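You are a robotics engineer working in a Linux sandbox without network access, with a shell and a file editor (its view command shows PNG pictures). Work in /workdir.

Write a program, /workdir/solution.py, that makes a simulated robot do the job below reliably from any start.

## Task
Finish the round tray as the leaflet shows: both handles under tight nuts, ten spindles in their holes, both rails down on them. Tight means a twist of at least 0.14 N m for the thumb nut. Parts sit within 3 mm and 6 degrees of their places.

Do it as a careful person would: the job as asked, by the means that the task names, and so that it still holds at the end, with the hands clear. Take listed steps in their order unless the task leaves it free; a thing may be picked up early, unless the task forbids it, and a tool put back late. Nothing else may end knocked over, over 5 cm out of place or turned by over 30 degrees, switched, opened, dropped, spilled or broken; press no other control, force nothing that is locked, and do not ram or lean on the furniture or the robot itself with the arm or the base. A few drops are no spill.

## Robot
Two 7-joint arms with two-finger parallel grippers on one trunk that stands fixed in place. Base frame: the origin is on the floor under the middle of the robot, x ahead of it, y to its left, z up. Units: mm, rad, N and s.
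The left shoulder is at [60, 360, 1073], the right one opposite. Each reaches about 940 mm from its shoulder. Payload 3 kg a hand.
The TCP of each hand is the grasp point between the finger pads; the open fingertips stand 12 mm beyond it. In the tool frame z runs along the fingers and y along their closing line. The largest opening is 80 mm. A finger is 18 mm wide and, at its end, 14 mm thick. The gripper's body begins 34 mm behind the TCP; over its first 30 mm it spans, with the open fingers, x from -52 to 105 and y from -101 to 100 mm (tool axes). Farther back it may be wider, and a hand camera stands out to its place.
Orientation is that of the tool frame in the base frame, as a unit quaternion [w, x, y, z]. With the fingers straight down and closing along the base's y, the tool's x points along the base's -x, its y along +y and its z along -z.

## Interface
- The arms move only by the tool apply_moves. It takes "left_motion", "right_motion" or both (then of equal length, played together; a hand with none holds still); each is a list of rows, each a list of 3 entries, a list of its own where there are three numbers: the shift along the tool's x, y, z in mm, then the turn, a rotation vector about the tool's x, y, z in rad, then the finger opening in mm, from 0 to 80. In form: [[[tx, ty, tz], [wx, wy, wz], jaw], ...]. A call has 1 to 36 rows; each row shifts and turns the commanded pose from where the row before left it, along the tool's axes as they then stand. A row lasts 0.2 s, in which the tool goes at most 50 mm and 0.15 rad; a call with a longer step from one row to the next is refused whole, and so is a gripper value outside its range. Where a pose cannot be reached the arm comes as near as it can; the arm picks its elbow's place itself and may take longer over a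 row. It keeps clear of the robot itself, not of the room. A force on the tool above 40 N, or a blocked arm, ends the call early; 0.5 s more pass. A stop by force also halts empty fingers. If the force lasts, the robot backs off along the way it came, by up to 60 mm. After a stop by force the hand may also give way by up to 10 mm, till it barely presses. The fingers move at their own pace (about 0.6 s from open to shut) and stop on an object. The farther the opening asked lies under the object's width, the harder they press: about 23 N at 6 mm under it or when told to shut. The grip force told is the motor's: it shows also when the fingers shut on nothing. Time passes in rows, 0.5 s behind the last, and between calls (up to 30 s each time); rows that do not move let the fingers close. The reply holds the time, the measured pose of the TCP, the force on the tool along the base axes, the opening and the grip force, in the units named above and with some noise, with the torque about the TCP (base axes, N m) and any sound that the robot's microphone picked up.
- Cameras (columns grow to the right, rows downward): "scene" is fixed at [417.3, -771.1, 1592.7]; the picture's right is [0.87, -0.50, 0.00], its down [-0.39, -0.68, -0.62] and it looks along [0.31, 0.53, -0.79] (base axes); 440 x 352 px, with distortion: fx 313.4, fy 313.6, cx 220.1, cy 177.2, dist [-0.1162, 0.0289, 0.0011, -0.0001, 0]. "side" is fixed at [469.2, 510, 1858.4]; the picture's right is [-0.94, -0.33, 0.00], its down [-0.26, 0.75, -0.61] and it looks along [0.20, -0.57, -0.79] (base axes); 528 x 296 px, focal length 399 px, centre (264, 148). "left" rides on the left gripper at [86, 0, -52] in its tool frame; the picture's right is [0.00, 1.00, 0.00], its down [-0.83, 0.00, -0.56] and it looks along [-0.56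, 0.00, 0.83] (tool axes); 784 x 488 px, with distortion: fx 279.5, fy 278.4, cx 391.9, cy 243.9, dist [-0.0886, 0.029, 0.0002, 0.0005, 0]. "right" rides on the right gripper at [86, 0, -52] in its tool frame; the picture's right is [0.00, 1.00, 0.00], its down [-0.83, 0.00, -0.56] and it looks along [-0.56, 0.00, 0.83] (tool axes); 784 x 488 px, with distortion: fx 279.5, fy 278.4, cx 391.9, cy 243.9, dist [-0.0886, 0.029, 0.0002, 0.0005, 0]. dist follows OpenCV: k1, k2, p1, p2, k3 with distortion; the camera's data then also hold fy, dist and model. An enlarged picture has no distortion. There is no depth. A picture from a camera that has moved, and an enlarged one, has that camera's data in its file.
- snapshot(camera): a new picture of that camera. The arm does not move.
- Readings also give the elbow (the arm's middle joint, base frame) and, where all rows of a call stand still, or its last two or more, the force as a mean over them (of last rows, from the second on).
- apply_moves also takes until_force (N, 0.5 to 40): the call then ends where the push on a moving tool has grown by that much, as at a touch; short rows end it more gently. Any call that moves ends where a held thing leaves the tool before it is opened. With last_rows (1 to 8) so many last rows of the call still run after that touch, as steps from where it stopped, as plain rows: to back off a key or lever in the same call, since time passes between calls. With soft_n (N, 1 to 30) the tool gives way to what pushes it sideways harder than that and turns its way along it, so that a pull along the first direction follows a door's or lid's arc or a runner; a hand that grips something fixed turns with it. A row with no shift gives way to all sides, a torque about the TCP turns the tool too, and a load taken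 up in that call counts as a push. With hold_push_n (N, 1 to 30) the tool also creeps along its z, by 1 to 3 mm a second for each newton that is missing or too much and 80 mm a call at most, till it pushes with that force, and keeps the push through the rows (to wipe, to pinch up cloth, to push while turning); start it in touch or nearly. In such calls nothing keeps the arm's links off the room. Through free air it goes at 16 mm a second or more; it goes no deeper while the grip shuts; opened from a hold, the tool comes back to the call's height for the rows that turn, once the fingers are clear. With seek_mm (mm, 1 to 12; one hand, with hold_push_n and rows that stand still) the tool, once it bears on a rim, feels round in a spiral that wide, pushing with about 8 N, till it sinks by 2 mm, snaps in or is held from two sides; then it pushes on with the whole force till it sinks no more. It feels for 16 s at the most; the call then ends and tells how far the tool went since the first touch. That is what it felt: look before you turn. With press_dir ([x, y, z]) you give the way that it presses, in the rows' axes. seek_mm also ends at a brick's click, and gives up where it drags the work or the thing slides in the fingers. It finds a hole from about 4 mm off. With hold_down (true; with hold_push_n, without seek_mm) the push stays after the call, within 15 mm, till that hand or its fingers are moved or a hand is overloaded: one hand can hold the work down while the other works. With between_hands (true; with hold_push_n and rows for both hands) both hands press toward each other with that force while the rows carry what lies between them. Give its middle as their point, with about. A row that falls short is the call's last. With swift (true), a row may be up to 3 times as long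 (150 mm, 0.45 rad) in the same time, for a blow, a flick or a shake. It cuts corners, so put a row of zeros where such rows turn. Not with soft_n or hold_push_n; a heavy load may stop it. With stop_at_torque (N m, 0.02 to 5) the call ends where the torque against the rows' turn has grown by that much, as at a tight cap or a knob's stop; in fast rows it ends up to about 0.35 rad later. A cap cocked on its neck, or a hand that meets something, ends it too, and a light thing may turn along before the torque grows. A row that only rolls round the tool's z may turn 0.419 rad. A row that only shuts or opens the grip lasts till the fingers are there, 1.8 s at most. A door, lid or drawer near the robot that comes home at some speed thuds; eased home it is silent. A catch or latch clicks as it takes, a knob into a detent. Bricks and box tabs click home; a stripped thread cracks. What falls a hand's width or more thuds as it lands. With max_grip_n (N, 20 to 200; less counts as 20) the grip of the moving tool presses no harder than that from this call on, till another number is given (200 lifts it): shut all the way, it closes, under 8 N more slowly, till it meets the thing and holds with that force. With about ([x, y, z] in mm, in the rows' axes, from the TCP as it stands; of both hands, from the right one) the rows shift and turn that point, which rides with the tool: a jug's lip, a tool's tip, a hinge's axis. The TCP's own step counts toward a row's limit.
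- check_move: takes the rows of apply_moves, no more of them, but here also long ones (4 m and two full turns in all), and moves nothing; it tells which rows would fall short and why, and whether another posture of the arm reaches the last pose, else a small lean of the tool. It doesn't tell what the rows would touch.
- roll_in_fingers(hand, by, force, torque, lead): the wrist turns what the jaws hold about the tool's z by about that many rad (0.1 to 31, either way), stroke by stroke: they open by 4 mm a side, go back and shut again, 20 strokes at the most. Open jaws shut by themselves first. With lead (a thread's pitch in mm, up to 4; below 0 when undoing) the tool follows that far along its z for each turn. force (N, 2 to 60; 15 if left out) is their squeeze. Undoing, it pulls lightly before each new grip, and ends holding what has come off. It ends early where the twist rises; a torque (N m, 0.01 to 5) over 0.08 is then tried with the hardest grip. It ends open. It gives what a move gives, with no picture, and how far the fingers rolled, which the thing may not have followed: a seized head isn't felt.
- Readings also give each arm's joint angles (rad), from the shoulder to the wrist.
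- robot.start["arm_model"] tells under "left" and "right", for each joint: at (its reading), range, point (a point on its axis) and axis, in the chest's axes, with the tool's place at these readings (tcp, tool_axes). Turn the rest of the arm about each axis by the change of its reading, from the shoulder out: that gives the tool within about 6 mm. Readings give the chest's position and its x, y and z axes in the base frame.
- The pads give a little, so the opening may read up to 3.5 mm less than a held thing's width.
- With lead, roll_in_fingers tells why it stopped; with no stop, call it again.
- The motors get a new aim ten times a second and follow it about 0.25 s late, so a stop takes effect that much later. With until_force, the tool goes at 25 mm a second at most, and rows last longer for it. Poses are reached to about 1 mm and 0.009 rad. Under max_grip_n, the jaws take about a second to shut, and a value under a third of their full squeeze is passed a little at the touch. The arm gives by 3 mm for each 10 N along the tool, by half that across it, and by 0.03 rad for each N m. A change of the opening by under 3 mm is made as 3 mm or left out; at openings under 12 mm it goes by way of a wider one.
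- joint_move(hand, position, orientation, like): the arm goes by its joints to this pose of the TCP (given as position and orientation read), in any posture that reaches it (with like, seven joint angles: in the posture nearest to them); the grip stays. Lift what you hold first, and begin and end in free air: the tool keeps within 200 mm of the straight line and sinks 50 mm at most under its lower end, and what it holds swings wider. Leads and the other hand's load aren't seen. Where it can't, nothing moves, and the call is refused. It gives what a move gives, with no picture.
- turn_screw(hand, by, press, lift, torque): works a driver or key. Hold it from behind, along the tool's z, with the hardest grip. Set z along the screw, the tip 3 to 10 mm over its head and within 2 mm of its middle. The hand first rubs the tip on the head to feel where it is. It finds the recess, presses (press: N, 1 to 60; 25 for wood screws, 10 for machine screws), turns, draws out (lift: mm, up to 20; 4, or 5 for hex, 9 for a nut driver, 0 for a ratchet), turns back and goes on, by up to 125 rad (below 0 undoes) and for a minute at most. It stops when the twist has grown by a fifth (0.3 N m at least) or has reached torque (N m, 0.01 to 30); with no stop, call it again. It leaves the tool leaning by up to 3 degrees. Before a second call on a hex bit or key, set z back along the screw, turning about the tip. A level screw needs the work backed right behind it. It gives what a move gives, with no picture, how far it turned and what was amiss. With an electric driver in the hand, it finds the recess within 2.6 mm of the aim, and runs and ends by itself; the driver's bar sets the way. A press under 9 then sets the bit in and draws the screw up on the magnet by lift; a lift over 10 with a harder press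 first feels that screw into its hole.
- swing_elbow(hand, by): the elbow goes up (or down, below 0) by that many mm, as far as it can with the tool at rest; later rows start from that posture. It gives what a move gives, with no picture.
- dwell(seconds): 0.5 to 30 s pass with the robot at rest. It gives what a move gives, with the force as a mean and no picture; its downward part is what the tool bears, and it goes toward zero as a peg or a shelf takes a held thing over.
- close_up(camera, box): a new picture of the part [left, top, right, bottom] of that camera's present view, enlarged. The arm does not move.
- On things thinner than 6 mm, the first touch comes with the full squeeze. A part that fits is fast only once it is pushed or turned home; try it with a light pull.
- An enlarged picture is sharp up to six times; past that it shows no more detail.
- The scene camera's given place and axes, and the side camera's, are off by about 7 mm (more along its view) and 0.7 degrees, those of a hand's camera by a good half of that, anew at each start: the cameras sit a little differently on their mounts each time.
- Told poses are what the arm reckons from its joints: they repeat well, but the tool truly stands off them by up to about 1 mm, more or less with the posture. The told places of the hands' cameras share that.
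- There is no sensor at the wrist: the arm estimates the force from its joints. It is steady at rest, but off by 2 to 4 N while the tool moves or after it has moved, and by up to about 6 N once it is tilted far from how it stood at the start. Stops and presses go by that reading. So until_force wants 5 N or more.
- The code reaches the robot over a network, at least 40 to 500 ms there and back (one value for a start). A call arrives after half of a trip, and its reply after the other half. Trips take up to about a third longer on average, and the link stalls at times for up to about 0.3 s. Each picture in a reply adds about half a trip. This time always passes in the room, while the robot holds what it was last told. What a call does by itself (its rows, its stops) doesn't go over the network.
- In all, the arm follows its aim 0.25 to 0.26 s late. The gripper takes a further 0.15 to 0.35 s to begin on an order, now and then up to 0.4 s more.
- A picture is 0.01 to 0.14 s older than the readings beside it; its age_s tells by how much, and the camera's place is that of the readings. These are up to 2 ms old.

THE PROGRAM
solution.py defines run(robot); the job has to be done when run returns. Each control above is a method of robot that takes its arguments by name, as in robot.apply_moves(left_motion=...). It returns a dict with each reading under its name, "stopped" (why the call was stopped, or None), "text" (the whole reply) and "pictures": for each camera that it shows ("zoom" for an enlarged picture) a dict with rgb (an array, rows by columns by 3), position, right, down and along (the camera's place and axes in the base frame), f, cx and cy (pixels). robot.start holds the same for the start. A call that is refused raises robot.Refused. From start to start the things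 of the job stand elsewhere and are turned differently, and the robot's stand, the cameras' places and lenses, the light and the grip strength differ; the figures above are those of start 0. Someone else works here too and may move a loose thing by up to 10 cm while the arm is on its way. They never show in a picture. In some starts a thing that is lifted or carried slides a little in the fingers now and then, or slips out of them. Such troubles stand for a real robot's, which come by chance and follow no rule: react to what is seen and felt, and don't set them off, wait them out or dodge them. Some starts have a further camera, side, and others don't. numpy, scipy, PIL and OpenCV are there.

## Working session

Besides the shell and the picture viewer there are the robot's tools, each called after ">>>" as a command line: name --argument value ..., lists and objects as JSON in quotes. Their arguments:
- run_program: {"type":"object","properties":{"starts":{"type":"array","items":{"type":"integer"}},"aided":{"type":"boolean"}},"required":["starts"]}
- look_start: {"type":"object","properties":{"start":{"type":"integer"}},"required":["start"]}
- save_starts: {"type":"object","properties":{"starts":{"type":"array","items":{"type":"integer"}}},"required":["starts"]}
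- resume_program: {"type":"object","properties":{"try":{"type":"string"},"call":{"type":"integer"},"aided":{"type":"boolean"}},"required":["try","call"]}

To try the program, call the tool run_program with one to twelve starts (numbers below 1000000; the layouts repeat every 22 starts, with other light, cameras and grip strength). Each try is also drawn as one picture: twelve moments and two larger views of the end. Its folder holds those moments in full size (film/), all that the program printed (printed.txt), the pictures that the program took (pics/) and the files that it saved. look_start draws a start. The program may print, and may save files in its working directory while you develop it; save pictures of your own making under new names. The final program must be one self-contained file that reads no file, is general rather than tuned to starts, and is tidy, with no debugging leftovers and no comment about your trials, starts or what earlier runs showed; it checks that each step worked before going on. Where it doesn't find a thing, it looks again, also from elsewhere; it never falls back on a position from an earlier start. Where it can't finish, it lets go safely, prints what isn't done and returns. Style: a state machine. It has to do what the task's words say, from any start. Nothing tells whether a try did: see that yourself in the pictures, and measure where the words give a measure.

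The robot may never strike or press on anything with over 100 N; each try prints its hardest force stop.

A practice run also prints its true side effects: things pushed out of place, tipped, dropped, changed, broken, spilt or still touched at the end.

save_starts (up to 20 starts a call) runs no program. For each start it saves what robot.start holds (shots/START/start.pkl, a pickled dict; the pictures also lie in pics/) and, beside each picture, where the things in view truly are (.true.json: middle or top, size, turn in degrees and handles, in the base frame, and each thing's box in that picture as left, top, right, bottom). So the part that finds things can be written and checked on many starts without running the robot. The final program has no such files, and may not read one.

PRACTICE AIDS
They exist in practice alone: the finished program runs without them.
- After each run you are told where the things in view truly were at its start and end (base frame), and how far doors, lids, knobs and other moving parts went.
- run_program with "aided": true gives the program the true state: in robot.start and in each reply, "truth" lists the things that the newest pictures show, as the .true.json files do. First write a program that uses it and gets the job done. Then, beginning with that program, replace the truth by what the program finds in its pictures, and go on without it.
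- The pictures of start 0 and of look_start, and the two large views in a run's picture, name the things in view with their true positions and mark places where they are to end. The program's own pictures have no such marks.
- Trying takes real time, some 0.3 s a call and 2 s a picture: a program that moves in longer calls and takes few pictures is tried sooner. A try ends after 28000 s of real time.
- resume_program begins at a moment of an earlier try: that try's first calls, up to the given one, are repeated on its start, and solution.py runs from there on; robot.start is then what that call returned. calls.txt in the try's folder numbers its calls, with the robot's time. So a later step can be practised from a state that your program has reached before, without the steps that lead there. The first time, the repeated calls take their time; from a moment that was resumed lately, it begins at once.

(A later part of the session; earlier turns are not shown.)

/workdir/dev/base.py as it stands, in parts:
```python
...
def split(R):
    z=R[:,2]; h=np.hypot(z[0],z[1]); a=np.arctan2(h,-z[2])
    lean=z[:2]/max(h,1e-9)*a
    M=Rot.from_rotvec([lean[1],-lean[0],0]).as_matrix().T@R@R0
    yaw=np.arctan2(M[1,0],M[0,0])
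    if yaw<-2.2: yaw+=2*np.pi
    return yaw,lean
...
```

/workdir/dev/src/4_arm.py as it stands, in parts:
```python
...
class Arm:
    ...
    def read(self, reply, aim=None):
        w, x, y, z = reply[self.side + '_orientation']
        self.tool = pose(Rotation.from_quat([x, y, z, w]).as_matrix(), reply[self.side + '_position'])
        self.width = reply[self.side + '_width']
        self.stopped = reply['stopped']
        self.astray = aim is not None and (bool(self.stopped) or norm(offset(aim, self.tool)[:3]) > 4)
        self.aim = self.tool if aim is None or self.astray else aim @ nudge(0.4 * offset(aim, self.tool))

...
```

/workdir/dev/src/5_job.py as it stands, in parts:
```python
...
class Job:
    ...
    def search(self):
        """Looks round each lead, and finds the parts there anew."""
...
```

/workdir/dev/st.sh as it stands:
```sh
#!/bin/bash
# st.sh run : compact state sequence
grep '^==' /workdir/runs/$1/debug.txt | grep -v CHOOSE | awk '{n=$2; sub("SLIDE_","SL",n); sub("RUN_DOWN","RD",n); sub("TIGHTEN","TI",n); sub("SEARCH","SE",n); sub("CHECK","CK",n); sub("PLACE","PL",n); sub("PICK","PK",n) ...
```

>>> run_program --starts '[79,80,81,82,83,84,85,86,87,88,89,90]'

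```text
start 79: the program ran to its end; ended at 1924 s after 1005 calls; force stops 0; side effects: none; picture: runs/057_start79/film.png
truly, at the start (base frame, mm): rose tray board middle [770.0, -271.0, 747.0], turned -91.0 degrees; spindle middle [871.0, 90.0, 758.0], turned -95.0 degrees; spindle middle [866.0, 26.0, 758.0], turned -95.0 degrees; spindle middle [860.0, -39.0, 758.0], turned -95.0 degrees; spindle middle [816.0, 95.0, 758.0], turned -95.0 degrees; spindle middle [811.0, 31.0, 758.0], turned -95.0 degrees; spindle middle [805.0, -34.0, 758.0], turned -95.0 degrees; spindle middle [762.0, 100.0, 758.0], turned -95.0 degrees; spindle middle [756.0, 35.0, 758.0], turned -95.0 degrees; spindle middle [750.0, -29.0, 758.0], turned -95.0 degrees; spindle middle [707.0, 105.0, 758.0], turned -95.0 degrees; curved rail middle [777.0, -497.0, 736.0], turned 1.0 degrees; bow handle middle [779.0, -604.0, 748.0], turned -89.0 degrees; curved rail middle [778.0, -549.0, 736.0], turned 1.0 degrees; bow handle middle [780.0, -649.0, 748.0], turned -89.0 degrees; thumb nut middle [655.0, 120.0, 739.0], turned -5.0 degrees
truly, at the end (base frame, mm): rose tray board middle [766.0, -293.0, 747.0], turned -87.0 degrees; spindle middle [903.0, -335.0, 777.0], turned 139.0 degrees; spindle middle [909.0, -285.0, 777.0], turned 137.0 degrees; spindle middle [871.0, -195.0, 777.0], turned -83.0 degrees; spindle middle [898.0, -237.0, 777.0], turned 168.0 degrees; spindle middle [662.0, -390.0, 777.0], turned 136.0 degrees; spindle middle [630.0, -251.0, 777.0], turned -117.0 degrees; spindle middle [652.0, -207.0, 777.0], turned 107.0 degrees; spindle middle [881.0, -379.0, 777.0], turned 151.0 degrees; spindle middle [635.0, -349.0, 777.0], turned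 -137.0 degrees; spindle middle [624.0, -300.0, 777.0], turned -122.0 degrees; curved rail middle [891.0, -287.0, 801.0], turned -87.0 degrees; bow handle middle [761.0, -172.0, 779.0], turned 93.0 degrees; curved rail middle [642.0, -300.0, 801.0], turned 93.0 degrees; bow handle middle [773.0, -414.0, 779.0], turned 93.0 degrees; thumb nut middle [831.0, -412.0, 773.0], turned -42.0 degrees
The tray is finished.

start 80: the program ran to its end; ended at 1677 s after 862 calls; force stops 0; side effects: none; picture: runs/057_start80/film.png
truly, at the start (base frame, mm): rose tray board middle [754.0, -260.0, 747.0], turned -87.0 degrees; spindle middle [872.0, 106.0, 758.0], turned -91.0 degrees; spindle middle [871.0, 41.0, 758.0], turned -91.0 degrees; spindle middle [869.0, -24.0, 758.0], turned -91.0 degrees; spindle middle [817.0, 107.0, 758.0], turned -91.0 degrees; spindle middle [816.0, 42.0, 758.0], turned -91.0 degrees; spindle middle [814.0, -23.0, 758.0], turned -91.0 degrees; spindle middle [762.0, 108.0, 758.0], turned -91.0 degrees; spindle middle [761.0, 43.0, 758.0], turned -91.0 degrees; spindle middle [760.0, -22.0, 758.0], turned -91.0 degrees; spindle middle [707.0, 109.0, 758.0], turned -91.0 degrees; curved rail middle [758.0, -501.0, 736.0], turned -3.0 degrees; bow handle middle [753.0, -609.0, 748.0], turned -93.0 degrees; curved rail middle [756.0, -553.0, 736.0], turned -3.0 degrees; bow handle middle [751.0, -653.0, 748.0], turned -93.0 degrees; thumb nut middle [654.0, 120.0, 739.0], turned -1.0 degrees
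truly, at the end (base frame, mm): rose tray board middle [761.0, -268.0, 747.0], turned -89.0 degrees; spindle middle [897.0, -313.0, 777.0], turned 161.0 degrees; spindle middle [905.0, -264.0, 777.0], turned 168.0 degrees; spindle middle [868.0, -173.0, 777.0], turned -104.0 degrees; spindle middle [894.0, -215.0, 777.0], turned -164.0 degrees; spindle middle [654.0, -363.0, 777.0], turned 151.0 degrees; spindle middle [626.0, -223.0, 777.0], turned -104.0 degrees; spindle middle [649.0, -179.0, 777.0], turned -104.0 degrees; spindle middle [873.0, -357.0, 777.0], turned 158.0 degrees; spindle middle [628.0, -320.0, 777.0], turned -118.0 degrees; spindle middle [619.0, -272.0, 777.0], turned -120.0 degrees; curved rail middle [886.0, -265.0, 801.0], turned -89.0 degrees; bow handle middle [759.0, -146.0, 779.0], turned 92.0 degrees; curved rail middle [637.0, -272.0, 801.0], turned 92.0 degrees; bow handle middle [764.0, -389.0, 779.0], turned -89.0 degrees; thumb nut middle [822.0, -388.0, 773.0], turned -39.0 degrees
The tray is finished.

start 81: the program ran to its end; ended at 2440 s after 1180 calls; force stops 0; side effects: none; picture: runs/057_start81/film.png
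truly, at the start (base frame, mm): rose tray board middle [765.0, -274.0, 747.0], turned -91.0 degrees; spindle middle [870.0, 100.0, 758.0], turned -90.0 degrees; spindle middle [870.0, 35.0, 758.0], turned -90.0 degrees; spindle middle [870.0, -30.0, 758.0], turned -90.0 degrees; spindle middle [815.0, 100.0, 758.0], turned -90.0 degrees; spindle middle [815.0, 35.0, 758.0], turned -90.0 degrees; spindle middle [815.0, -30.0, 758.0], turned -90.0 degrees; spindle middle [760.0, 100.0, 758.0], turned -90.0 degrees; spindle middle [760.0, 35.0, 758.0], turned -90.0 degrees; spindle middle [760.0, -30.0, 758.0], turned -90.0 degrees; spindle middle [705.0, 100.0, 758.0], turned -90.0 degrees; curved rail middle [765.0, -501.0, 736.0], turned 1.0 degrees; bow handle middle [767.0, -609.0, 748.0], turned -89.0 degrees; curved rail middle [766.0, -553.0, 736.0], turned 1.0 degrees; bow handle middle [768.0, -654.0, 748.0], turned -89.0 degrees; thumb nut middle [652.0, 110.0, 739.0], turned 0.0 degrees
truly, at the end (base frame, mm): rose tray board middle [768.0, -263.0, 747.0], turned -90.0 degrees; spindle middle [903.0, -313.0, 777.0], turned 150.0 degrees; spindle middle [911.0, -264.0, 777.0], turned 149.0 degrees; spindle middle [658.0, -355.0, 777.0], turned 35.0 degrees; spindle middle [903.0, -215.0, 777.0], turned 150.0 degrees; spindle middle [634.0, -312.0, 777.0], turned 151.0 degrees; spindle middle [659.0, -171.0, 777.0], turned -104.0 degrees; spindle middle [878.0, -171.0, 777.0], turned -105.0 degrees; spindle middle [878.0, -355.0, 777.0], turned 149.0 degrees; spindle middle [625.0, -263.0, 777.0], turned -104.0 degrees; spindle middle [634.0, -214.0, 777.0], turned -105.0 degrees; curved rail middle [893.0, -263.0, 801.0], turned -90.0 degrees; bow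 handle middle [769.0, -142.0, 779.0], turned 90.0 degrees; curved rail middle [643.0, -263.0, 801.0], turned 90.0 degrees; bow handle middle [768.0, -385.0, 779.0], turned -90.0 degrees; thumb nut middle [826.0, -386.0, 773.0], turned -40.0 degrees
The tray is finished.

start 82: the program ran to its end; ended at 2091 s after 1152 calls; force stops 0; side effects: none; picture: runs/057_start82/film.png
truly, at the start (base frame, mm): rose tray board middle [751.0, -280.0, 747.0], turned -90.0 degrees; spindle middle [870.0, 100.0, 758.0], turned -90.0 degrees; spindle middle [870.0, 35.0, 758.0], turned -90.0 degrees; spindle middle [870.0, -30.0, 758.0], turned -90.0 degrees; spindle middle [815.0, 100.0, 758.0], turned -90.0 degrees; spindle middle [815.0, 35.0, 758.0], turned -90.0 degrees; spindle middle [815.0, -30.0, 758.0], turned -90.0 degrees; spindle middle [760.0, 100.0, 758.0], turned -90.0 degrees; spindle middle [760.0, 35.0, 758.0], turned -90.0 degrees; spindle middle [760.0, -30.0, 758.0], turned -90.0 degrees; spindle middle [705.0, 100.0, 758.0], turned -90.0 degrees; curved rail middle [767.0, -499.0, 736.0], turned -1.0 degrees; bow handle middle [766.0, -607.0, 748.0], turned -91.0 degrees; curved rail middle [767.0, -551.0, 736.0], turned -1.0 degrees; bow handle middle [765.0, -652.0, 748.0], turned -91.0 degrees; thumb nut middle [652.0, 110.0, 739.0], turned 0.0 degrees
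truly, at the end (base frame, mm): rose tray board middle [753.0, -285.0, 747.0], turned -93.0 degrees; spindle middle [885.0, -341.0, 777.0], turned 129.0 degrees; spindle middle [896.0, -292.0, 777.0], turned 145.0 degrees; spindle middle [867.0, -198.0, 777.0], turned -123.0 degrees; spindle middle [890.0, -243.0, 777.0], turned 157.0 degrees; spindle middle [640.0, -372.0, 777.0], turned 161.0 degrees; spindle middle [622.0, -231.0, 777.0], turned -78.0 degrees; spindle middle [648.0, -189.0, 777.0], turned -20.0 degrees; spindle middle [858.0, -382.0, 777.0], turned 134.0 degrees; spindle middle [617.0, -328.0, 777.0], turned -169.0 degrees; spindle middle [610.0, -279.0, 777.0], turned -107.0 degrees; curved rail middle [878.0, -291.0, 801.0], turned -93.0 degrees; bow handle middle [759.0, -164.0, 779.0], turned 87.0 degrees; curved rail middle [629.0, -280.0, 801.0], turned 88.0 degrees; bow handle middle [748.0, -406.0, 779.0], turned -93.0 degrees; thumb nut middle [806.0, -410.0, 773.0], turned -43.0 degrees
The tray is finished.

start 83: the program ran to its end; ended at 1752 s after 875 calls; force stops 0; side effects: none; picture: runs/057_start83/film.png
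truly, at the start (base frame, mm): rose tray board middle [745.0, -253.0, 747.0], turned -91.0 degrees; spindle middle [870.0, 100.0, 758.0], turned -90.0 degrees; spindle middle [870.0, 35.0, 758.0], turned -90.0 degrees; spindle middle [870.0, -30.0, 758.0], turned -90.0 degrees; spindle middle [815.0, 100.0, 758.0], turned -90.0 degrees; spindle middle [815.0, 35.0, 758.0], turned -90.0 degrees; spindle middle [815.0, -30.0, 758.0], turned -90.0 degrees; spindle middle [760.0, 100.0, 758.0], turned -90.0 degrees; spindle middle [760.0, 35.0, 758.0], turned -90.0 degrees; spindle middle [760.0, -30.0, 758.0], turned -90.0 degrees; spindle middle [705.0, 100.0, 758.0], turned -90.0 degrees; curved rail middle [766.0, -501.0, 736.0], turned -3.0 degrees; bow handle middle [760.0, -609.0, 748.0], turned -93.0 degrees; curved rail middle [763.0, -553.0, 736.0], turned -3.0 degrees; bow handle middle [758.0, -654.0, 748.0], turned -93.0 degrees; thumb nut middle [652.0, 110.0, 739.0], turned 0.0 degrees
truly, at the end (base frame, mm): rose tray board middle [736.0, -260.0, 747.0], turned -87.0 degrees; spindle middle [872.0, -302.0, 777.0], turned 136.0 degrees; spindle middle [879.0, -253.0, 777.0], turned 167.0 degrees; spindle middle [841.0, -163.0, 777.0], turned -102.0 degrees; spindle middle [868.0, -205.0, 777.0], turned 167.0 degrees; spindle middle [631.0, -356.0, 777.0], turned 151.0 degrees; spindle middle [600.0, -216.0, 777.0], turned -102.0 degrees; spindle middle [623.0, -173.0, 777.0], turned -103.0 degrees; spindle middle [850.0, -347.0, 777.0], turned 151.0 degrees; spindle middle [604.0, -314.0, 777.0], turned -118.0 degrees; spindle middle [593.0, -266.0, 777.0], turned -119.0 degrees; curved rail middle [861.0, -254.0, 801.0], turned -88.0 degrees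; bow handle middle [731.0, -138.0, 779.0], turned 92.0 degrees; curved rail middle [611.0, -265.0, 801.0], turned 93.0 degrees; bow handle middle [741.0, -381.0, 779.0], turned -87.0 degrees; thumb nut middle [800.0, -379.0, 773.0], turned -40.0 degrees
The tray is finished.

start 84: the program ran to its end; ended at 1806 s after 889 calls; force stops 0; side effects: none; picture: runs/057_start84/film.png
truly, at the start (base frame, mm): rose tray board middle [777.0, -262.0, 747.0], turned -90.0 degrees; spindle middle [867.0, 111.0, 758.0], turned -86.0 degrees; spindle middle [872.0, 46.0, 758.0], turned -86.0 degrees; spindle middle [877.0, -19.0, 758.0], turned -86.0 degrees; spindle middle [812.0, 107.0, 758.0], turned -86.0 degrees; spindle middle [817.0, 42.0, 758.0], turned -86.0 degrees; spindle middle [822.0, -23.0, 758.0], turned -86.0 degrees; spindle middle [757.0, 103.0, 758.0], turned -86.0 degrees; spindle middle [762.0, 38.0, 758.0], turned -86.0 degrees; spindle middle [767.0, -27.0, 758.0], turned -86.0 degrees; spindle middle [702.0, 98.0, 758.0], turned -86.0 degrees; curved rail middle [746.0, -510.0, 736.0], turned -7.0 degrees; bow handle middle [734.0, -617.0, 748.0], turned -97.0 degrees; curved rail middle [740.0, -562.0, 736.0], turned -7.0 degrees; bow handle middle [728.0, -662.0, 748.0], turned -97.0 degrees; thumb nut middle [649.0, 104.0, 739.0], turned 4.0 degrees
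truly, at the end (base frame, mm): rose tray board middle [781.0, -267.0, 747.0], turned -91.0 degrees; spindle middle [916.0, -317.0, 777.0], turned 162.0 degrees; spindle middle [925.0, -269.0, 777.0], turned 154.0 degrees; spindle middle [892.0, -176.0, 777.0], turned -100.0 degrees; spindle middle [916.0, -219.0, 777.0], turned 169.0 degrees; spindle middle [671.0, -358.0, 777.0], turned 153.0 degrees; spindle middle [648.0, -217.0, 777.0], turned -101.0 degrees; spindle middle [673.0, -174.0, 777.0], turned -102.0 degrees; spindle middle [890.0, -360.0, 777.0], turned 167.0 degrees; spindle middle [646.0, -315.0, 777.0], turned -116.0 degrees; spindle middle [638.0, -266.0, 777.0], turned -116.0 degrees; curved rail middle [906.0, -268.0, 801.0], turned -90.0 degrees; bow handle middle [783.0, -146.0, 779.0], turned 89.0 degrees; curved rail middle [657.0, -266.0, 801.0], turned 89.0 degrees; bow handle middle [781.0, -388.0, 779.0], turned -90.0 degrees; thumb nut middle [838.0, -390.0, 773.0], turned -32.0 degrees
The tray is finished.

start 85: the program ran to its end; ended at 1675 s after 882 calls; force stops 0; side effects: none; picture: runs/057_start85/film.png
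truly, at the start (base frame, mm): rose tray board middle [765.0, -265.0, 747.0], turned -90.0 degrees; spindle middle [866.0, 118.0, 758.0], turned -83.0 degrees; spindle middle [874.0, 54.0, 758.0], turned -83.0 degrees; spindle middle [883.0, -11.0, 758.0], turned -83.0 degrees; spindle middle [811.0, 111.0, 758.0], turned -83.0 degrees; spindle middle [820.0, 47.0, 758.0], turned -83.0 degrees; spindle middle [828.0, -18.0, 758.0], turned -83.0 degrees; spindle middle [757.0, 104.0, 758.0], turned -83.0 degrees; spindle middle [765.0, 40.0, 758.0], turned -83.0 degrees; spindle middle [774.0, -25.0, 758.0], turned -83.0 degrees; spindle middle [702.0, 97.0, 758.0], turned -83.0 degrees; curved rail middle [792.0, -496.0, 736.0], turned -1.0 degrees; bow handle middle [791.0, -604.0, 748.0], turned -91.0 degrees; curved rail middle [792.0, -548.0, 736.0], turned -1.0 degrees; bow handle middle [791.0, -649.0, 748.0], turned -91.0 degrees; thumb nut middle [648.0, 100.0, 739.0], turned 7.0 degrees
truly, at the end (base frame, mm): rose tray board middle [763.0, -275.0, 747.0], turned -92.0 degrees; spindle middle [895.0, -328.0, 777.0], turned 134.0 degrees; spindle middle [906.0, -280.0, 777.0], turned 165.0 degrees; spindle middle [875.0, -186.0, 777.0], turned -102.0 degrees; spindle middle [898.0, -231.0, 777.0], turned -139.0 degrees; spindle middle [650.0, -363.0, 777.0], turned 161.0 degrees; spindle middle [630.0, -222.0, 777.0], turned -100.0 degrees; spindle middle [656.0, -180.0, 777.0], turned -101.0 degrees; spindle middle [870.0, -370.0, 777.0], turned 44.0 degrees; spindle middle [626.0, -320.0, 777.0], turned -115.0 degrees; spindle middle [619.0, -270.0, 777.0], turned -108.0 degrees; curved rail middle [887.0, -279.0, 801.0], turned -92.0 degrees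; bow handle middle [767.0, -154.0, 779.0], turned 88.0 degrees; curved rail middle [638.0, -271.0, 801.0], turned 88.0 degrees; bow handle middle [759.0, -396.0, 779.0], turned -92.0 degrees; thumb nut middle [817.0, -399.0, 773.0], turned -52.0 degrees
The tray is finished.

start 86: the program ran to its end; ended at 2353 s after 1068 calls; force stops 0; side effects: none; picture: runs/057_start86/film.png
truly, at the start (base frame, mm): rose tray board middle [765.0, -265.0, 747.0], turned -90.0 degrees; spindle middle [874.0, 97.0, 758.0], turned -95.0 degrees; spindle middle [868.0, 32.0, 758.0], turned -95.0 degrees; spindle middle [861.0, -33.0, 758.0], turned -95.0 degrees; spindle middle [819.0, 102.0, 758.0], turned -95.0 degrees; spindle middle [813.0, 37.0, 758.0], turned -95.0 degrees; spindle middle [807.0, -28.0, 758.0], turned -95.0 degrees; spindle middle [764.0, 107.0, 758.0], turned -95.0 degrees; spindle middle [758.0, 42.0, 758.0], turned -95.0 degrees; spindle middle [752.0, -22.0, 758.0], turned -95.0 degrees; spindle middle [709.0, 112.0, 758.0], turned -95.0 degrees; curved rail middle [792.0, -497.0, 736.0], turned -4.0 degrees; bow handle middle [786.0, -605.0, 748.0], turned -94.0 degrees; curved rail middle [789.0, -549.0, 736.0], turned -4.0 degrees; bow handle middle [783.0, -650.0, 748.0], turned -94.0 degrees; thumb nut middle [658.0, 127.0, 739.0], turned -5.0 degrees
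truly, at the end (base frame, mm): rose tray board middle [755.0, -340.0, 747.0], turned -92.0 degrees; spindle middle [887.0, -394.0, 777.0], turned 132.0 degrees; spindle middle [898.0, -345.0, 777.0], turned 132.0 degrees; spindle middle [868.0, -252.0, 777.0], turned -139.0 degrees; spindle middle [891.0, -296.0, 777.0], turned 160.0 degrees; spindle middle [1004.0, 84.0, 728.0], turned 2.0 degrees; spindle middle [623.0, -286.0, 777.0], turned -86.0 degrees; spindle middle [649.0, -244.0, 777.0], turned -112.0 degrees; spindle middle [861.0, -436.0, 777.0], turned 150.0 degrees; spindle middle [619.0, -383.0, 777.0], turned 163.0 degrees; spindle middle [612.0, -335.0, 777.0], turned -137.0 degrees; curved rail middle [879.0, -344.0, 801.0], turned -92.0 degrees; bow handle middle [760.0, -219.0, 779.0], turned 88.0 degrees; curved rail middle [789.0, -549.0, 736.0], turned -4.0 degrees; bow handle middle [751.0, -461.0, 779.0], turned -92.0 degrees; thumb nut middle [809.0, -464.0, 773.0], turned -62.0 degrees
Not done: near spindle 5, near rail.

start 87: the program ran to its end; ended at 1843 s after 943 calls; force stops 0; side effects: none; picture: runs/057_start87/film.png
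truly, at the start (base frame, mm): rose tray board middle [766.0, -266.0, 747.0], turned -89.0 degrees; spindle middle [866.0, 103.0, 758.0], turned -87.0 degrees; spindle middle [869.0, 38.0, 758.0], turned -87.0 degrees; spindle middle [872.0, -27.0, 758.0], turned -87.0 degrees; spindle middle [811.0, 100.0, 758.0], turned -87.0 degrees; spindle middle [814.0, 35.0, 758.0], turned -87.0 degrees; spindle middle [817.0, -30.0, 758.0], turned -87.0 degrees; spindle middle [756.0, 97.0, 758.0], turned -87.0 degrees; spindle middle [759.0, 33.0, 758.0], turned -87.0 degrees; spindle middle [762.0, -32.0, 758.0], turned -87.0 degrees; spindle middle [701.0, 95.0, 758.0], turned -87.0 degrees; curved rail middle [751.0, -500.0, 736.0], turned 1.0 degrees; bow handle middle [752.0, -608.0, 748.0], turned -89.0 degrees; curved rail middle [751.0, -552.0, 736.0], turned 1.0 degrees; bow handle middle [752.0, -653.0, 748.0], turned -89.0 degrees; thumb nut middle [648.0, 102.0, 739.0], turned 3.0 degrees
truly, at the end (base frame, mm): rose tray board middle [772.0, -278.0, 747.0], turned -88.0 degrees; spindle middle [908.0, -323.0, 777.0], turned 137.0 degrees; spindle middle [915.0, -274.0, 777.0], turned 169.0 degrees; spindle middle [878.0, -183.0, 777.0], turned -99.0 degrees; spindle middle [905.0, -225.0, 777.0], turned 169.0 degrees; spindle middle [665.0, -374.0, 777.0], turned 154.0 degrees; spindle middle [636.0, -233.0, 777.0], turned -117.0 degrees; spindle middle [660.0, -190.0, 777.0], turned -102.0 degrees; spindle middle [884.0, -367.0, 777.0], turned 156.0 degrees; spindle middle [639.0, -331.0, 777.0], turned -115.0 degrees; spindle middle [629.0, -283.0, 777.0], turned -117.0 degrees; curved rail middle [647.0, -282.0, 801.0], turned 92.0 degrees; bow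 handle middle [768.0, -157.0, 779.0], turned 91.0 degrees; curved rail middle [897.0, -275.0, 801.0], turned -88.0 degrees; bow handle middle [777.0, -400.0, 779.0], turned -88.0 degrees; thumb nut middle [834.0, -399.0, 773.0], turned 26.0 degrees
The tray is finished.

start 88: the program ran to its end; ended at 2077 s after 1096 calls; force stops 0; side effects: none; picture: runs/057_start88/film.png
truly, at the start (base frame, mm): rose tray board middle [757.0, -256.0, 747.0], turned -87.0 degrees; spindle middle [872.0, 112.0, 758.0], turned -89.0 degrees; spindle middle [874.0, 47.0, 758.0], turned -89.0 degrees; spindle middle [875.0, -18.0, 758.0], turned -89.0 degrees; spindle middle [817.0, 111.0, 758.0], turned -89.0 degrees; spindle middle [819.0, 46.0, 758.0], turned -89.0 degrees; spindle middle [820.0, -19.0, 758.0], turned -89.0 degrees; spindle middle [762.0, 109.0, 758.0], turned -89.0 degrees; spindle middle [764.0, 44.0, 758.0], turned -89.0 degrees; spindle middle [765.0, -21.0, 758.0], turned -89.0 degrees; spindle middle [707.0, 108.0, 758.0], turned -89.0 degrees; curved rail middle [760.0, -493.0, 736.0], turned 4.0 degrees; bow handle middle [767.0, -600.0, 748.0], turned -86.0 degrees; curved rail middle [764.0, -545.0, 736.0], turned 4.0 degrees; bow handle middle [770.0, -645.0, 748.0], turned -86.0 degrees; thumb nut middle [654.0, 117.0, 739.0], turned 1.0 degrees
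truly, at the end (base frame, mm): rose tray board middle [759.0, -259.0, 747.0], turned -89.0 degrees; spindle middle [894.0, -307.0, 777.0], turned 151.0 degrees; spindle middle [902.0, -258.0, 777.0], turned 152.0 degrees; spindle middle [867.0, -166.0, 777.0], turned -104.0 degrees; spindle middle [893.0, -209.0, 777.0], turned -180.0 degrees; spindle middle [651.0, -352.0, 777.0], turned 137.0 degrees; spindle middle [624.0, -212.0, 777.0], turned -104.0 degrees; spindle middle [649.0, -168.0, 777.0], turned -52.0 degrees; spindle middle [869.0, -350.0, 777.0], turned 150.0 degrees; spindle middle [625.0, -310.0, 777.0], turned -113.0 degrees; spindle middle [616.0, -261.0, 777.0], turned -115.0 degrees; curved rail middle [883.0, -258.0, 801.0], turned -89.0 degrees; bow handle middle [758.0, -137.0, 779.0], turned 90.0 degrees; curved rail middle [635.0, -260.0, 801.0], turned 91.0 degrees; bow handle middle [761.0, -380.0, 779.0], turned -89.0 degrees; thumb nut middle [819.0, -380.0, 773.0], turned -41.0 degrees
The tray is finished.

start 89: the program ran to its end; ended at 2238 s after 1146 calls; force stops 0; side effects: none; picture: runs/057_start89/film.png
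truly, at the start (base frame, mm): rose tray board middle [765.0, -265.0, 747.0], turned -90.0 degrees; spindle middle [870.0, 100.0, 758.0], turned -90.0 degrees; spindle middle [870.0, 35.0, 758.0], turned -90.0 degrees; spindle middle [870.0, -30.0, 758.0], turned -90.0 degrees; spindle middle [815.0, 100.0, 758.0], turned -90.0 degrees; spindle middle [815.0, 35.0, 758.0], turned -90.0 degrees; spindle middle [815.0, -30.0, 758.0], turned -90.0 degrees; spindle middle [760.0, 100.0, 758.0], turned -90.0 degrees; spindle middle [760.0, 35.0, 758.0], turned -90.0 degrees; spindle middle [760.0, -30.0, 758.0], turned -90.0 degrees; spindle middle [705.0, 100.0, 758.0], turned -90.0 degrees; curved rail middle [720.0, -502.0, 736.0], turned 8.0 degrees; bow handle middle [734.0, -609.0, 748.0], turned -82.0 degrees; curved rail middle [727.0, -554.0, 736.0], turned 8.0 degrees; bow handle middle [740.0, -654.0, 748.0], turned -82.0 degrees; thumb nut middle [652.0, 110.0, 739.0], turned 0.0 degrees
truly, at the end (base frame, mm): rose tray board middle [768.0, -269.0, 747.0], turned -92.0 degrees; spindle middle [900.0, -324.0, 777.0], turned 147.0 degrees; spindle middle [911.0, -275.0, 777.0], turned 149.0 degrees; spindle middle [655.0, -357.0, 777.0], turned 168.0 degrees; spindle middle [904.0, -226.0, 777.0], turned 147.0 degrees; spindle middle [632.0, -313.0, 777.0], turned 148.0 degrees; spindle middle [662.0, -173.0, 777.0], turned -107.0 degrees; spindle middle [881.0, -182.0, 777.0], turned -107.0 degrees; spindle middle [873.0, -366.0, 777.0], turned 147.0 degrees; spindle middle [625.0, -264.0, 777.0], turned -122.0 degrees; spindle middle [635.0, -215.0, 777.0], turned -107.0 degrees; curved rail middle [892.0, -274.0, 801.0], turned -92.0 degrees;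 bow handle middle [773.0, -148.0, 779.0], turned 88.0 degrees; curved rail middle [643.0, -264.0, 801.0], turned 88.0 degrees; bow handle middle [764.0, -391.0, 779.0], turned -92.0 degrees; thumb nut middle [821.0, -393.0, 773.0], turned -52.0 degrees
The tray is finished.

start 90: the program ran to its end; ended at 2454 s after 1192 calls; force stops 0; side effects: none; picture: runs/057_start90/film.png
truly, at the start (base frame, mm): rose tray board middle [752.0, -269.0, 747.0], turned -91.0 degrees; spindle middle [870.0, 105.0, 758.0], turned -92.0 degrees; spindle middle [867.0, 40.0, 758.0], turned -92.0 degrees; spindle middle [865.0, -25.0, 758.0], turned -92.0 degrees; spindle middle [815.0, 107.0, 758.0], turned -92.0 degrees; spindle middle [812.0, 42.0, 758.0], turned -92.0 degrees; spindle middle [810.0, -23.0, 758.0], turned -92.0 degrees; spindle middle [760.0, 110.0, 758.0], turned -92.0 degrees; spindle middle [757.0, 45.0, 758.0], turned -92.0 degrees; spindle middle [755.0, -20.0, 758.0], turned -92.0 degrees; spindle middle [705.0, 112.0, 758.0], turned -92.0 degrees; curved rail middle [720.0, -509.0, 736.0], turned -1.0 degrees; bow handle middle [719.0, -617.0, 748.0], turned -91.0 degrees; curved rail middle [719.0, -561.0, 736.0], turned -1.0 degrees; bow handle middle [718.0, -662.0, 748.0], turned -91.0 degrees; thumb nut middle [653.0, 124.0, 739.0], turned -2.0 degrees
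truly, at the end (base frame, mm): rose tray board middle [748.0, -283.0, 747.0], turned -89.0 degrees; spindle middle [883.0, -330.0, 777.0], turned 148.0 degrees; spindle middle [892.0, -281.0, 777.0], turned 148.0 degrees; spindle middle [856.0, -190.0, 777.0], turned -106.0 degrees; spindle middle [882.0, -232.0, 777.0], turned 149.0 degrees; spindle middle [640.0, -376.0, 777.0], turned 135.0 degrees; spindle middle [613.0, -236.0, 777.0], turned -105.0 degrees; spindle middle [638.0, -193.0, 777.0], turned -104.0 degrees; spindle middle [859.0, -374.0, 777.0], turned 166.0 degrees; spindle middle [615.0, -334.0, 777.0], turned -105.0 degrees; spindle middle [605.0, -285.0, 777.0], turned -125.0 degrees; curved rail middle [873.0, -282.0, 801.0], turned -89.0 degrees; bow handle middle [747.0, -161.0, 779.0], turned 90.0 degrees; curved rail middle [624.0, -285.0, 801.0], turned 91.0 degrees; bow handle middle [751.0, -404.0, 779.0], turned -89.0 degrees; thumb nut middle [808.0, -404.0, 773.0], turned -46.0 degrees
The tray is finished.
```

```bash
cd /workdir; for s in 79 81 82 86 88 89 90; do echo "-- $s"; dev/st.sh 057_start$s; grep -E 'heard|out of reach|left the tool|slid' runs/057_start$s/debug.txt | sed -E 's/ +/ /g; s/f \[[^]]*\]//' | cut -c1-190 | head -8; done
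```

```text
-- 79
PARK_LEFT0 FIND_TRAY1 CALIBRATE5 SE19 PK35 PL43 CK66 PK69 SE74 PK83 PL91 CK102 PK105 PL114 CK128 RD131 RD154 RD174 RD184 TI188 PK225 PL234 CK248 RD251 RD278 TI282 SLTRAY322 PK344 PL352 CK366 SLTRAY386 RD407 RD435 TI439 PK476 PL485 CK499 RD502 RD529 TI533 PK570 SLHOLDER578 PL582 CK596 SE599 PK608 PL617 CK647 PK650 PL659 CK673 PK676 PL685 CK699 PK702 PL711 CK725 PK728 PL737 CK748 SLTRAY751 PK774 PL782 CK796 PK799 PL808 CK822 PK825 PL834 CK856 PK859 PL868 CK882 PK885 SLHOLDER893 PL896 CK910 PK913 PL922 CK945 SE965 PK973 PL981 CK992 INSPECT995 LEAVE1004 
-- 81
PARK_LEFT0 FIND_TRAY1 CALIBRATE5 SE19 PK35 PL43 CK55 PK58 PL67 CK78 PK81 PL90 CK104 RD107 RD134 TI138 PK175 PL184 CK198 RD201 RD228 TI232 SLTRAY269 PK291 PL300 CK314 RD317 RD344 TI348 RD360 TI364 PK395 PL404 CK418 RD421 RD448 TI452 PK489 SLHOLDER497 PL501 CK515 SE518 PK527 PL536 CK550 PK553 PL562 CK576 PK579 PL588 CK602 PK605 PL614 SE618 PK639 SE643 PK664 SE668 PK689 SE693 PK714 PL722 CK736 PK739 PL748 CK759 SLTRAY762 SE784 PK792 PL800 CK814 PK817 PL826 CK840 PK843 PL852 CK866 PK869 SLHOLDER877 PL880 CK894 SE897 SE918 SE926 SE934 SE954 SE986 SE994 SLTRAY1002 SE1024 PK1044 SET_DOWN1052 SE1059 SLTRAY1080 SE1102 PK1122 PL1130 CK1144 PK1147 PL1156 CK1167 INSPECT1170 LEAVE1179 
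 #616 t1318 apply n8 [ 782.2 -131.9 862.9] y1.91 [0. 0.01]  w 0.0 g25 STOP stopped in row 4 (right hand): the held thing left the tool; the commanded pose is now the measured one ['heard: th
-- 82
PARK_LEFT0 FIND_TRAY1 CALIBRATE5 SE19 PK35 PL43 CK54 PK57 PL66 CK77 PK80 PL89 CK112 RD115 RD142 TI146 PK183 PL192 CK206 RD209 RD236 TI240 SLTRAY277 PK299 PL308 CK322 RD325 RD352 TI356 PK393 PL402 CK416 RD419 RD446 TI450 PK487 SLHOLDER495 PL499 CK529 SE532 PK541 PL550 CK564 PK567 PL576 CK590 PK593 PL602 CK616 PK619 PL628 CK642 PK645 PL654 CK665 SLTRAY668 PK690 PL698 CK712 PK715 PL724 CK738 PK741 PL750 CK796 PK799 PL808 CK822 PK825 SLHOLDER833 PL836 CK858 PK861 PL870 CK881 SE901 PK945 SET_DOWN953 SE960 PK977 SET_DOWN986 SE994 PK1003 PL1011 CK1022 INSPECT1025 SE1034 PK1054 SET_DOWN1062 SE1069 PK1086 PL1094 CK1116 PK1119 PL1128 CK1139 INSPECT1142 LEAVE1151 
-- 86
PARK_LEFT0 FIND_TRAY1 CALIBRATE5 SE19 PK35 PL43 CK54 PK57 PL66 CK77 PK80 PL89 CK103 RD106 RD133 TI137 PK177 PL186 CK200 RD203 RD230 TI234 SLTRAY274 PK296 PL304 CK318 RD321 RD348 TI352 PK389 PL398 CK412 RD415 RD442 TI446 PK483 SLHOLDER491 PL495 CK509 SE512 PK521 PL530 CK544 PK547 PL556 CK570 PK573 PL582 CK596 PK599 PL608 CK622 PK625 PL634 CK645 SLTRAY648 PK670 PL678 CK692 PK695 SE698 PK730 PL738 SE741 PK774 PL782 CK796 PK799 PL808 CK822 PK825 SLHOLDER833 PL837 CK851 SE854 SE863 SE871 SE879 SE887 SE895 SE903 SLTRAY911 SE933 SE941 SE949 SE957 SE965 SE973 SE981 SLTRAY989 SE1011 SE1019 SE1027 SE1035 SE1043 SE1051 SE1059 LEAVE1067 
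 #739 t1625 apply n5 [747.5 -23.8 864.4] y1.91 [-0.01 -0. ]  w 0.0 g24 STOP stopped in row 5 (right hand): the held thing left the tool; the commanded pose is now the measured one 
-- 88
PARK_LEFT0 FIND_TRAY1 CALIBRATE5 SE19 PK35 PL43 CK54 PK57 PL66 CK77 PK80 PL89 CK103 RD106 RD133 TI137 PK177 PL186 CK200 RD203 RD230 TI234 SLTRAY271 PK293 PL302 CK391 RD394 RD421 TI425 PK462 PL471 CK493 RD496 RD523 TI527 PK564 SLHOLDER572 PL576 CK590 SE593 PK602 PL611 CK625 PK628 PL637 CK651 PK654 PL663 CK685 PK688 PL697 CK711 PK714 PL723 CK734 SLTRAY737 PK759 PL767 CK781 PK784 PL793 CK807 PK810 PL819 CK857 PK860 PL869 CK907 PK910 SLHOLDER918 PL922 CK936 PK939 PL948 CK959 SE979 PK1007 SET_DOWN1015 SE1021 PK1038 PL1046 CK1060 PK1063 PL1072 CK1083 INSPECT1086 LEAVE1095 
 #1018 t1931 apply n21 [ 749.9 -510.3 791.2] y1.04 [-0.01 0. ]  w 0.0 g28 STOP stopped in row 12 (right hand): the held thing left the tool; the commanded pose is now the measured one 
-- 89
PARK_LEFT0 FIND_TRAY1 CALIBRATE5 SE19 PK35 PL43 CK54 PK57 PL66 CK77 PK80 PL89 CK103 RD106 RD133 TI137 PK177 PL186 CK200 RD203 RD230 TI234 SLTRAY274 PK296 PL305 CK328 RD331 RD358 TI362 PK399 PL408 CK422 RD425 RD452 TI456 PK493 SLHOLDER501 PL505 CK519 SE522 PK531 PL540 CK554 PK557 PL566 CK580 PK583 PL592 CK606 PK609 PL618 SE622 PK643 SE647 PK668 SE672 PK693 SE697 PK718 PL726 CK740 PK743 PL752 CK763 SLTRAY766 PK788 PL796 CK810 PK813 PL822 CK836 PK839 PL848 CK870 PK873 SLHOLDER881 PL884 CK906 SE909 SE918 SE926 SE934 SE942 SE950 SE958 SLTRAY966 SE988 PK1008 SET_DOWN1017 SE1024 SLTRAY1045 SE1067 PK1087 PL1096 CK1110 PK1113 PL1122 CK1133 INSPECT1136 LEAVE1145 
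 #620 t1258 apply n8 [ 780. -124.2 863.3] y1.95 [0. 0.01]  w 0.0 g24 STOP stopped in row 4 (right hand): the held thing left the tool; the commanded pose is now the measured one ['heard: thu
-- 90
PARK_LEFT0 FIND_TRAY1 CALIBRATE5 SE19 PK35 PL44 CK55 PK58 PL67 CK78 PK81 PL90 SE94 PK115 PL123 CK137 RD157 RD185 TI189 PK226 PL235 CK249 RD252 RD279 TI283 SLTRAY320 PK342 PL351 CK374 RD377 RD404 TI408 PK445 PL454 CK477 RD480 RD507 TI511 PK548 SLHOLDER556 PL560 CK574 SE577 PK586 PL595 CK609 PK612 PL621 CK643 PK646 PL655 CK669 PK672 PL681 CK695 PK698 PL707 CK718 SLTRAY721 PK743 PL751 CK765 PK768 PL777 SE780 PK789 PL797 CK811 PK814 PL823 CK837 PK840 PL849 CK871 PK874 SLHOLDER882 PL886 CK900 PK903 PL912 CK923 SE943 PK975 SET_DOWN983 SE990 PK1019 SET_DOWN1027 SE1034 PK1043 PL1051 CK1062 SE1082 PK1102 SET_DOWN1110 SE1117 PK1134 PL1142 CK1156 PK1159 PL1168 CK1179 INSPECT1182 LEAVE1191 
 #92 t199 apply n8 [ 683.8 -117.1 833.6] y0.19 [-0. 0.]  w 0.0 g31 STOP stopped in row 4 (right hand): the held thing left the tool; the commanded pose is now the measured one 
 #778 t1626 apply n5 [697.8 -21.6 862.4] y2.09 [-0. -0.]  w 0.0 g31 STOP stopped in row 5 (right hand): the held thing left the tool; the commanded pose is now the measured one 
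```

View /workdir/runs/057_start86/film.png

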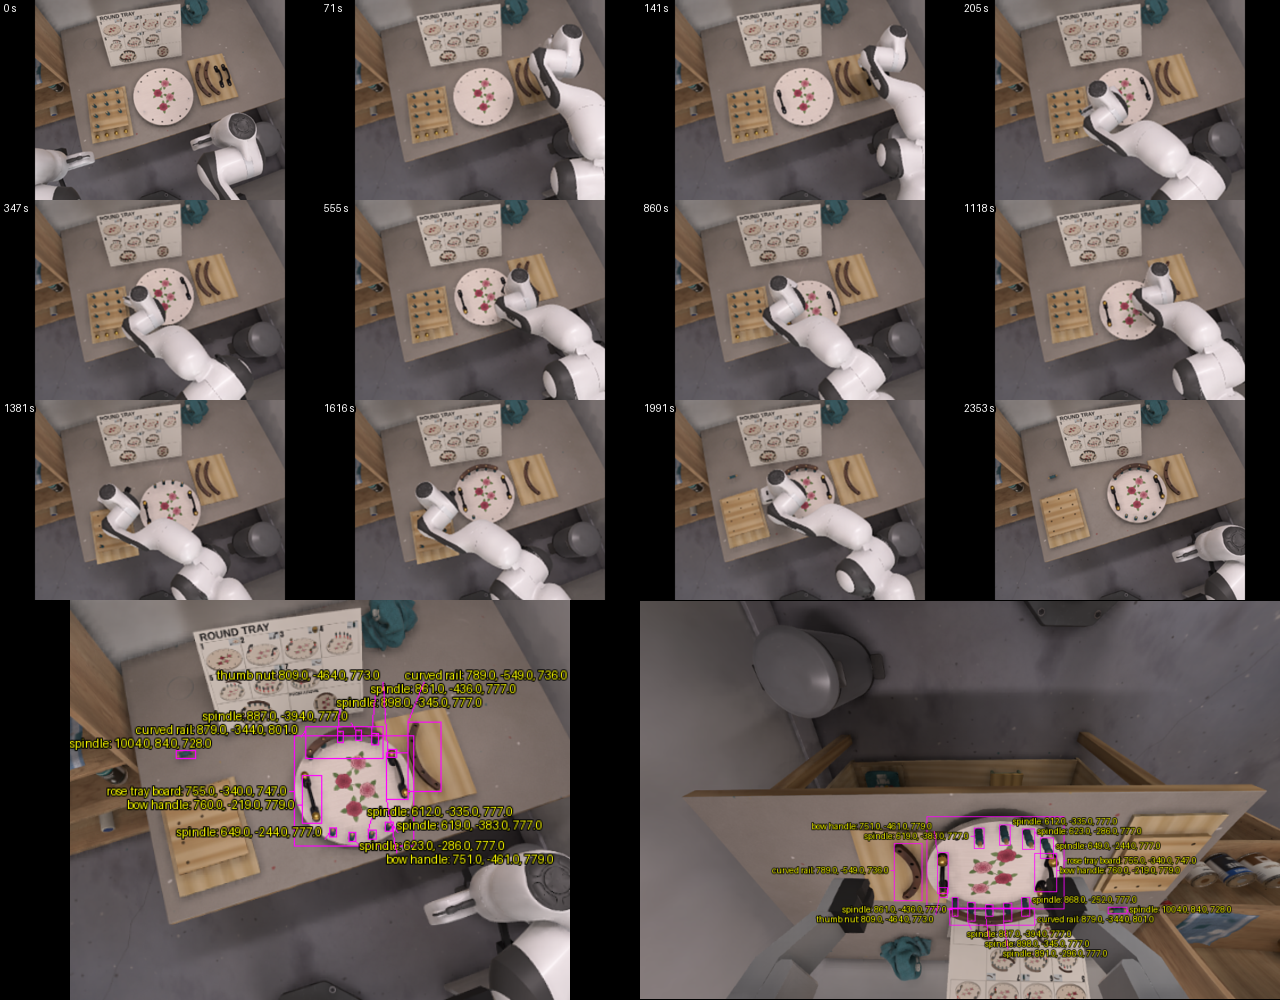

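```bash
cd /workdir; cat > /tmp/rr.py <<'E'
import re,glob,sys
for f in sorted(glob.glob('runs/*/debug.txt')):
    run=f.split('/')[1]
    if int(run[:3])<int(sys.argv[1]): continue
    L=open(f).read().split('\n'); S=[i for i,l in enumerate(L) if l.startswith('==')]
    for k,i in enumerate(S[:-1]):
        m=re.match(r'== CHECK call (\d+) .* (far|near) rail try(\d)',L[i])
        if m:
            mv=[l for l in L[S[k-1]:i] if re.match(r'\s+#\d+ t',l)]
            after=[l for l in L[i:S[k+1]] if 'fit rail' in l]
            sq=lambda s: re.sub(r'\s+',' ',s).replace('[ ','[').replace('-0. ','0 ').replace('0. ','0 ')
            last=sq(mv[-1]); prev=sq(mv[-2])
            print(run[:3],run[9:],m[2],m[1],'OK ' if 'CHOOSE' in L[S[k+1]] else 'BAD',re.search(r'\[.*',prev)[0][:75],'|',re.search(r'f \[.*?\]',last)[0],'HEARD' if 'heard' in last else '','|',sq(after[0])[18:24] if after else '')
E
python3 /tmp/rr.py 57; python3 /tmp/rr.py 30 | awk '{print $1,$3,$5}' | sort | uniq -c
```

```text
057 79 far 748 OK  [821.4 -336.8 810.7] y1.29 [0 -0.01] f [-0.1 2.6 3.5] w 20.1 g23  | f [0 2.5 3.9]  | 0.95 [
057 79 near 945 BAD [626.3 -274.9 810.8] y1.44 [-0.02 -0.07] f [-0.9 1.3 1.1] w 20.1 g23  | f [-0.8 1.1 1.8]  | 0.45 [
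057 79 near 992 OK  [624.5 -302.3 810.6] y1.63 [-0.01 0 ] f [0 3.2 1.2] w 20.1 g23  | f [0 3.2 1.7]  | 0.95 [
057 80 far 665 OK  [823.5 -294.9 810.9] y1.39 [0 0.] f [0.3 0 -0.1] w 19.8 g37  | f [0.4 0.1 0.3]  | 0.99 [
057 80 near 849 OK  [618.3 -270.9 809. ] y1.60 [0 0.01] f [-0.2 -1.3 0 ] w 19.8 g37  | f [-0.3 -1.4 -0.3]  | 0.96 [
057 81 far 759 OK  [822.6 -289.4 811.2] y1.41 [0 -0.] f [0.4 -2.2 -0.6] w 19.9 g32  | f [0.4 -2.2 -0.3]  | 0.93 [
057 81 near 1167 OK  [625.8 -264.8 810 ] y1.57 [0 -0.] f [0.7 -2.4 -1.7] w 19.9 g32  | f [0.8 -2.5 -1.3]  | 0.95 [
057 82 far 665 OK  [824.2 -330.7 810.9] y1.25 [0 -0.01] f [0.8 -1.9 0.5] w 20.0 g28  | f [0.9 -1.9 0.9]  | 0.95 [
057 82 near 881 BAD [611.9 -278.1 813.4] y1.51 [-0.01 0 ] f [0.1 -0.3 -0.4] w 20.0 g28  | f [0.1 -0.3 0.1]  | 0.31 [
057 82 near 1022 OK  [611.5 -279.3 810.7] y1.53 [0 -0.] f [0.3 -1.8 -0.6] w 20.0 g28  | f [0.3 -1.8 -0.2]  | 0.94 [
057 82 near 1139 OK  [611.1 -279.6 810.5] y1.53 [0 0.] f [0.2 -0.8 -0.7] w 20.0 g28  | f [0.2 -0.8 -0.3]  | 0.93 [
057 83 far 686 OK  [816.3 -300 811.1] y1.30 [0 -0.] f [0.5 -3.8 -0.1] w 20.2 g21  | f [0.4 -3.6 0.4]  | 0.99 [
057 83 near 862 OK  [593.5 -266.2 810.2] y1.62 [-0.01 0 ] f [0.2 -3.2 -1.9] w 20.2 g21  | f [0.4 -3.3 -1.5]  | 0.96 [
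057 84 far 699 OK  [820.9 -297.9 811.9] y1.36 [0.02 0.04] f [-0.8 -1.5 -0.6] w 19.8 g43  | f [-0.8 -1.5 -0.1]  | 0.93 [
057 84 near 876 OK  [639. -265.7 810 ] y1.55 [0 -0.01] f [-0.3 -2.6 -1.5] w 19.8 g43  | f [-0.3 -2.6 -1.1]  | 0.96 [
057 85 far 693 OK  [819.3 -313.6 813. ] y1.33 [0.02 0.06] f [2.6 0.8 -1.6] w 19.8 g31  | f [2.5 0.9 -1.2]  | 0.95 [
057 85 near 869 OK  [619.6 -271.4 810.7] y1.55 [0 0.01] f [2.9 -0.5 -0.7] w 20.0 g31  | f [2.8 -0.5 -0.3]  | 0.97 [
057 86 far 645 OK  [821.7 -311.1 810.6] y1.33 [0.01 0 ] f [1. 0.4 0.1] w 19.9 g34  | f [0.6 0.5 1. ]  | 0.98 [
057 87 far 730 OK  [829.3 -288.9 817. ] y1.49 [0 0.01] f [-0.7 0.8 0.9] w 19.6 g29  | f [-0.8 0.9 1.1]  | 0.99 [
057 87 near 930 OK  [639.7 -329.9 810.3] y1.93 [0 -0.01] f [-0.5 0.3 0.6] w 19.9 g29  | f [-0.6 0.6 0.8]  | 0.97 [
057 88 far 734 OK  [819.2 -275.6 812. ] y1.45 [0.01 0 ] f [0.2 1.4 0.9] w 19.9 g38  | f [0.2 1.5 1.2]  | 0.97 [
057 88 near 959 BAD [617.6 -260.6 810.8] y1.58 [0 -0.] f [2.5 1.8 -1.2] w 19.9 g38  | f [2.5 1.8 -0.8]  | 0.94 [
057 88 near 1083 OK  [617.3 -260.4 810.1] y1.59 [0 -0.] f [0.6 0.3 0.8] w 19.9 g38  | f [0.7 0.3 1.1]  | 0.96 [
057 89 far 763 OK  [818.4 -312.5 811. ] y1.27 [0 0.] f [-1.8 0.8 1.2] w 19.9 g31  | f [-1.8 0.7 1.5]  | 0.98 [
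057 89 near 1133 OK  [625.6 -263.4 810.6] y1.54 [0 -0.] f [-2. -0.1 -0.3] w 19.9 g31  | f [-2. -0.2 0.3]  | 0.98 [
057 90 far 718 OK  [811.1 -335.9 810.9] y1.19 [0 -0.01] f [-0.5 0.2 -0.6] w 19.9 g40  | f [-0.5 0.4 -0.3]  | 0.97 [
057 90 near 923 BAD [605.3 -283. 812.7] y1.56 [-0.01 0 ] f [-2. 1.3 -1.1] w 19.8 g40  | f [-2.1 1.2 -0.7]  | 0.26 [
057 90 near 1062 BAD [605.3 -286. 810.7] y1.58 [-0.01 -0.01] f [-1.5 0.4 0.2] w 19.9 g40  | f [-1.4 0.4 0.5]  | 0.39 [
057 90 near 1179 OK  [605.2 -285.4 810.5] y1.58 [-0.01 -0.01] f [-0.8 1.7 -0.3] w 19.9 g40  | f [-0.7 1.5 0.3]  | 0.96 [
      5 034 far OK
      3 034 near OK
      6 037 far OK
      3 037 near OK
      3 041 far OK
      9 041 near BAD
      1 041 near OK
      7 042 far OK
      1 042 near BAD
      6 042 near OK
     10 045 near BAD
      2 045 near OKTraceback (most recent call last):
  File "/tmp/rr.py", line 12, in <module>
    last=sq(mv[-1]); prev=sq(mv[-2])
            ~~^^^^
IndexError: list index out of range
```

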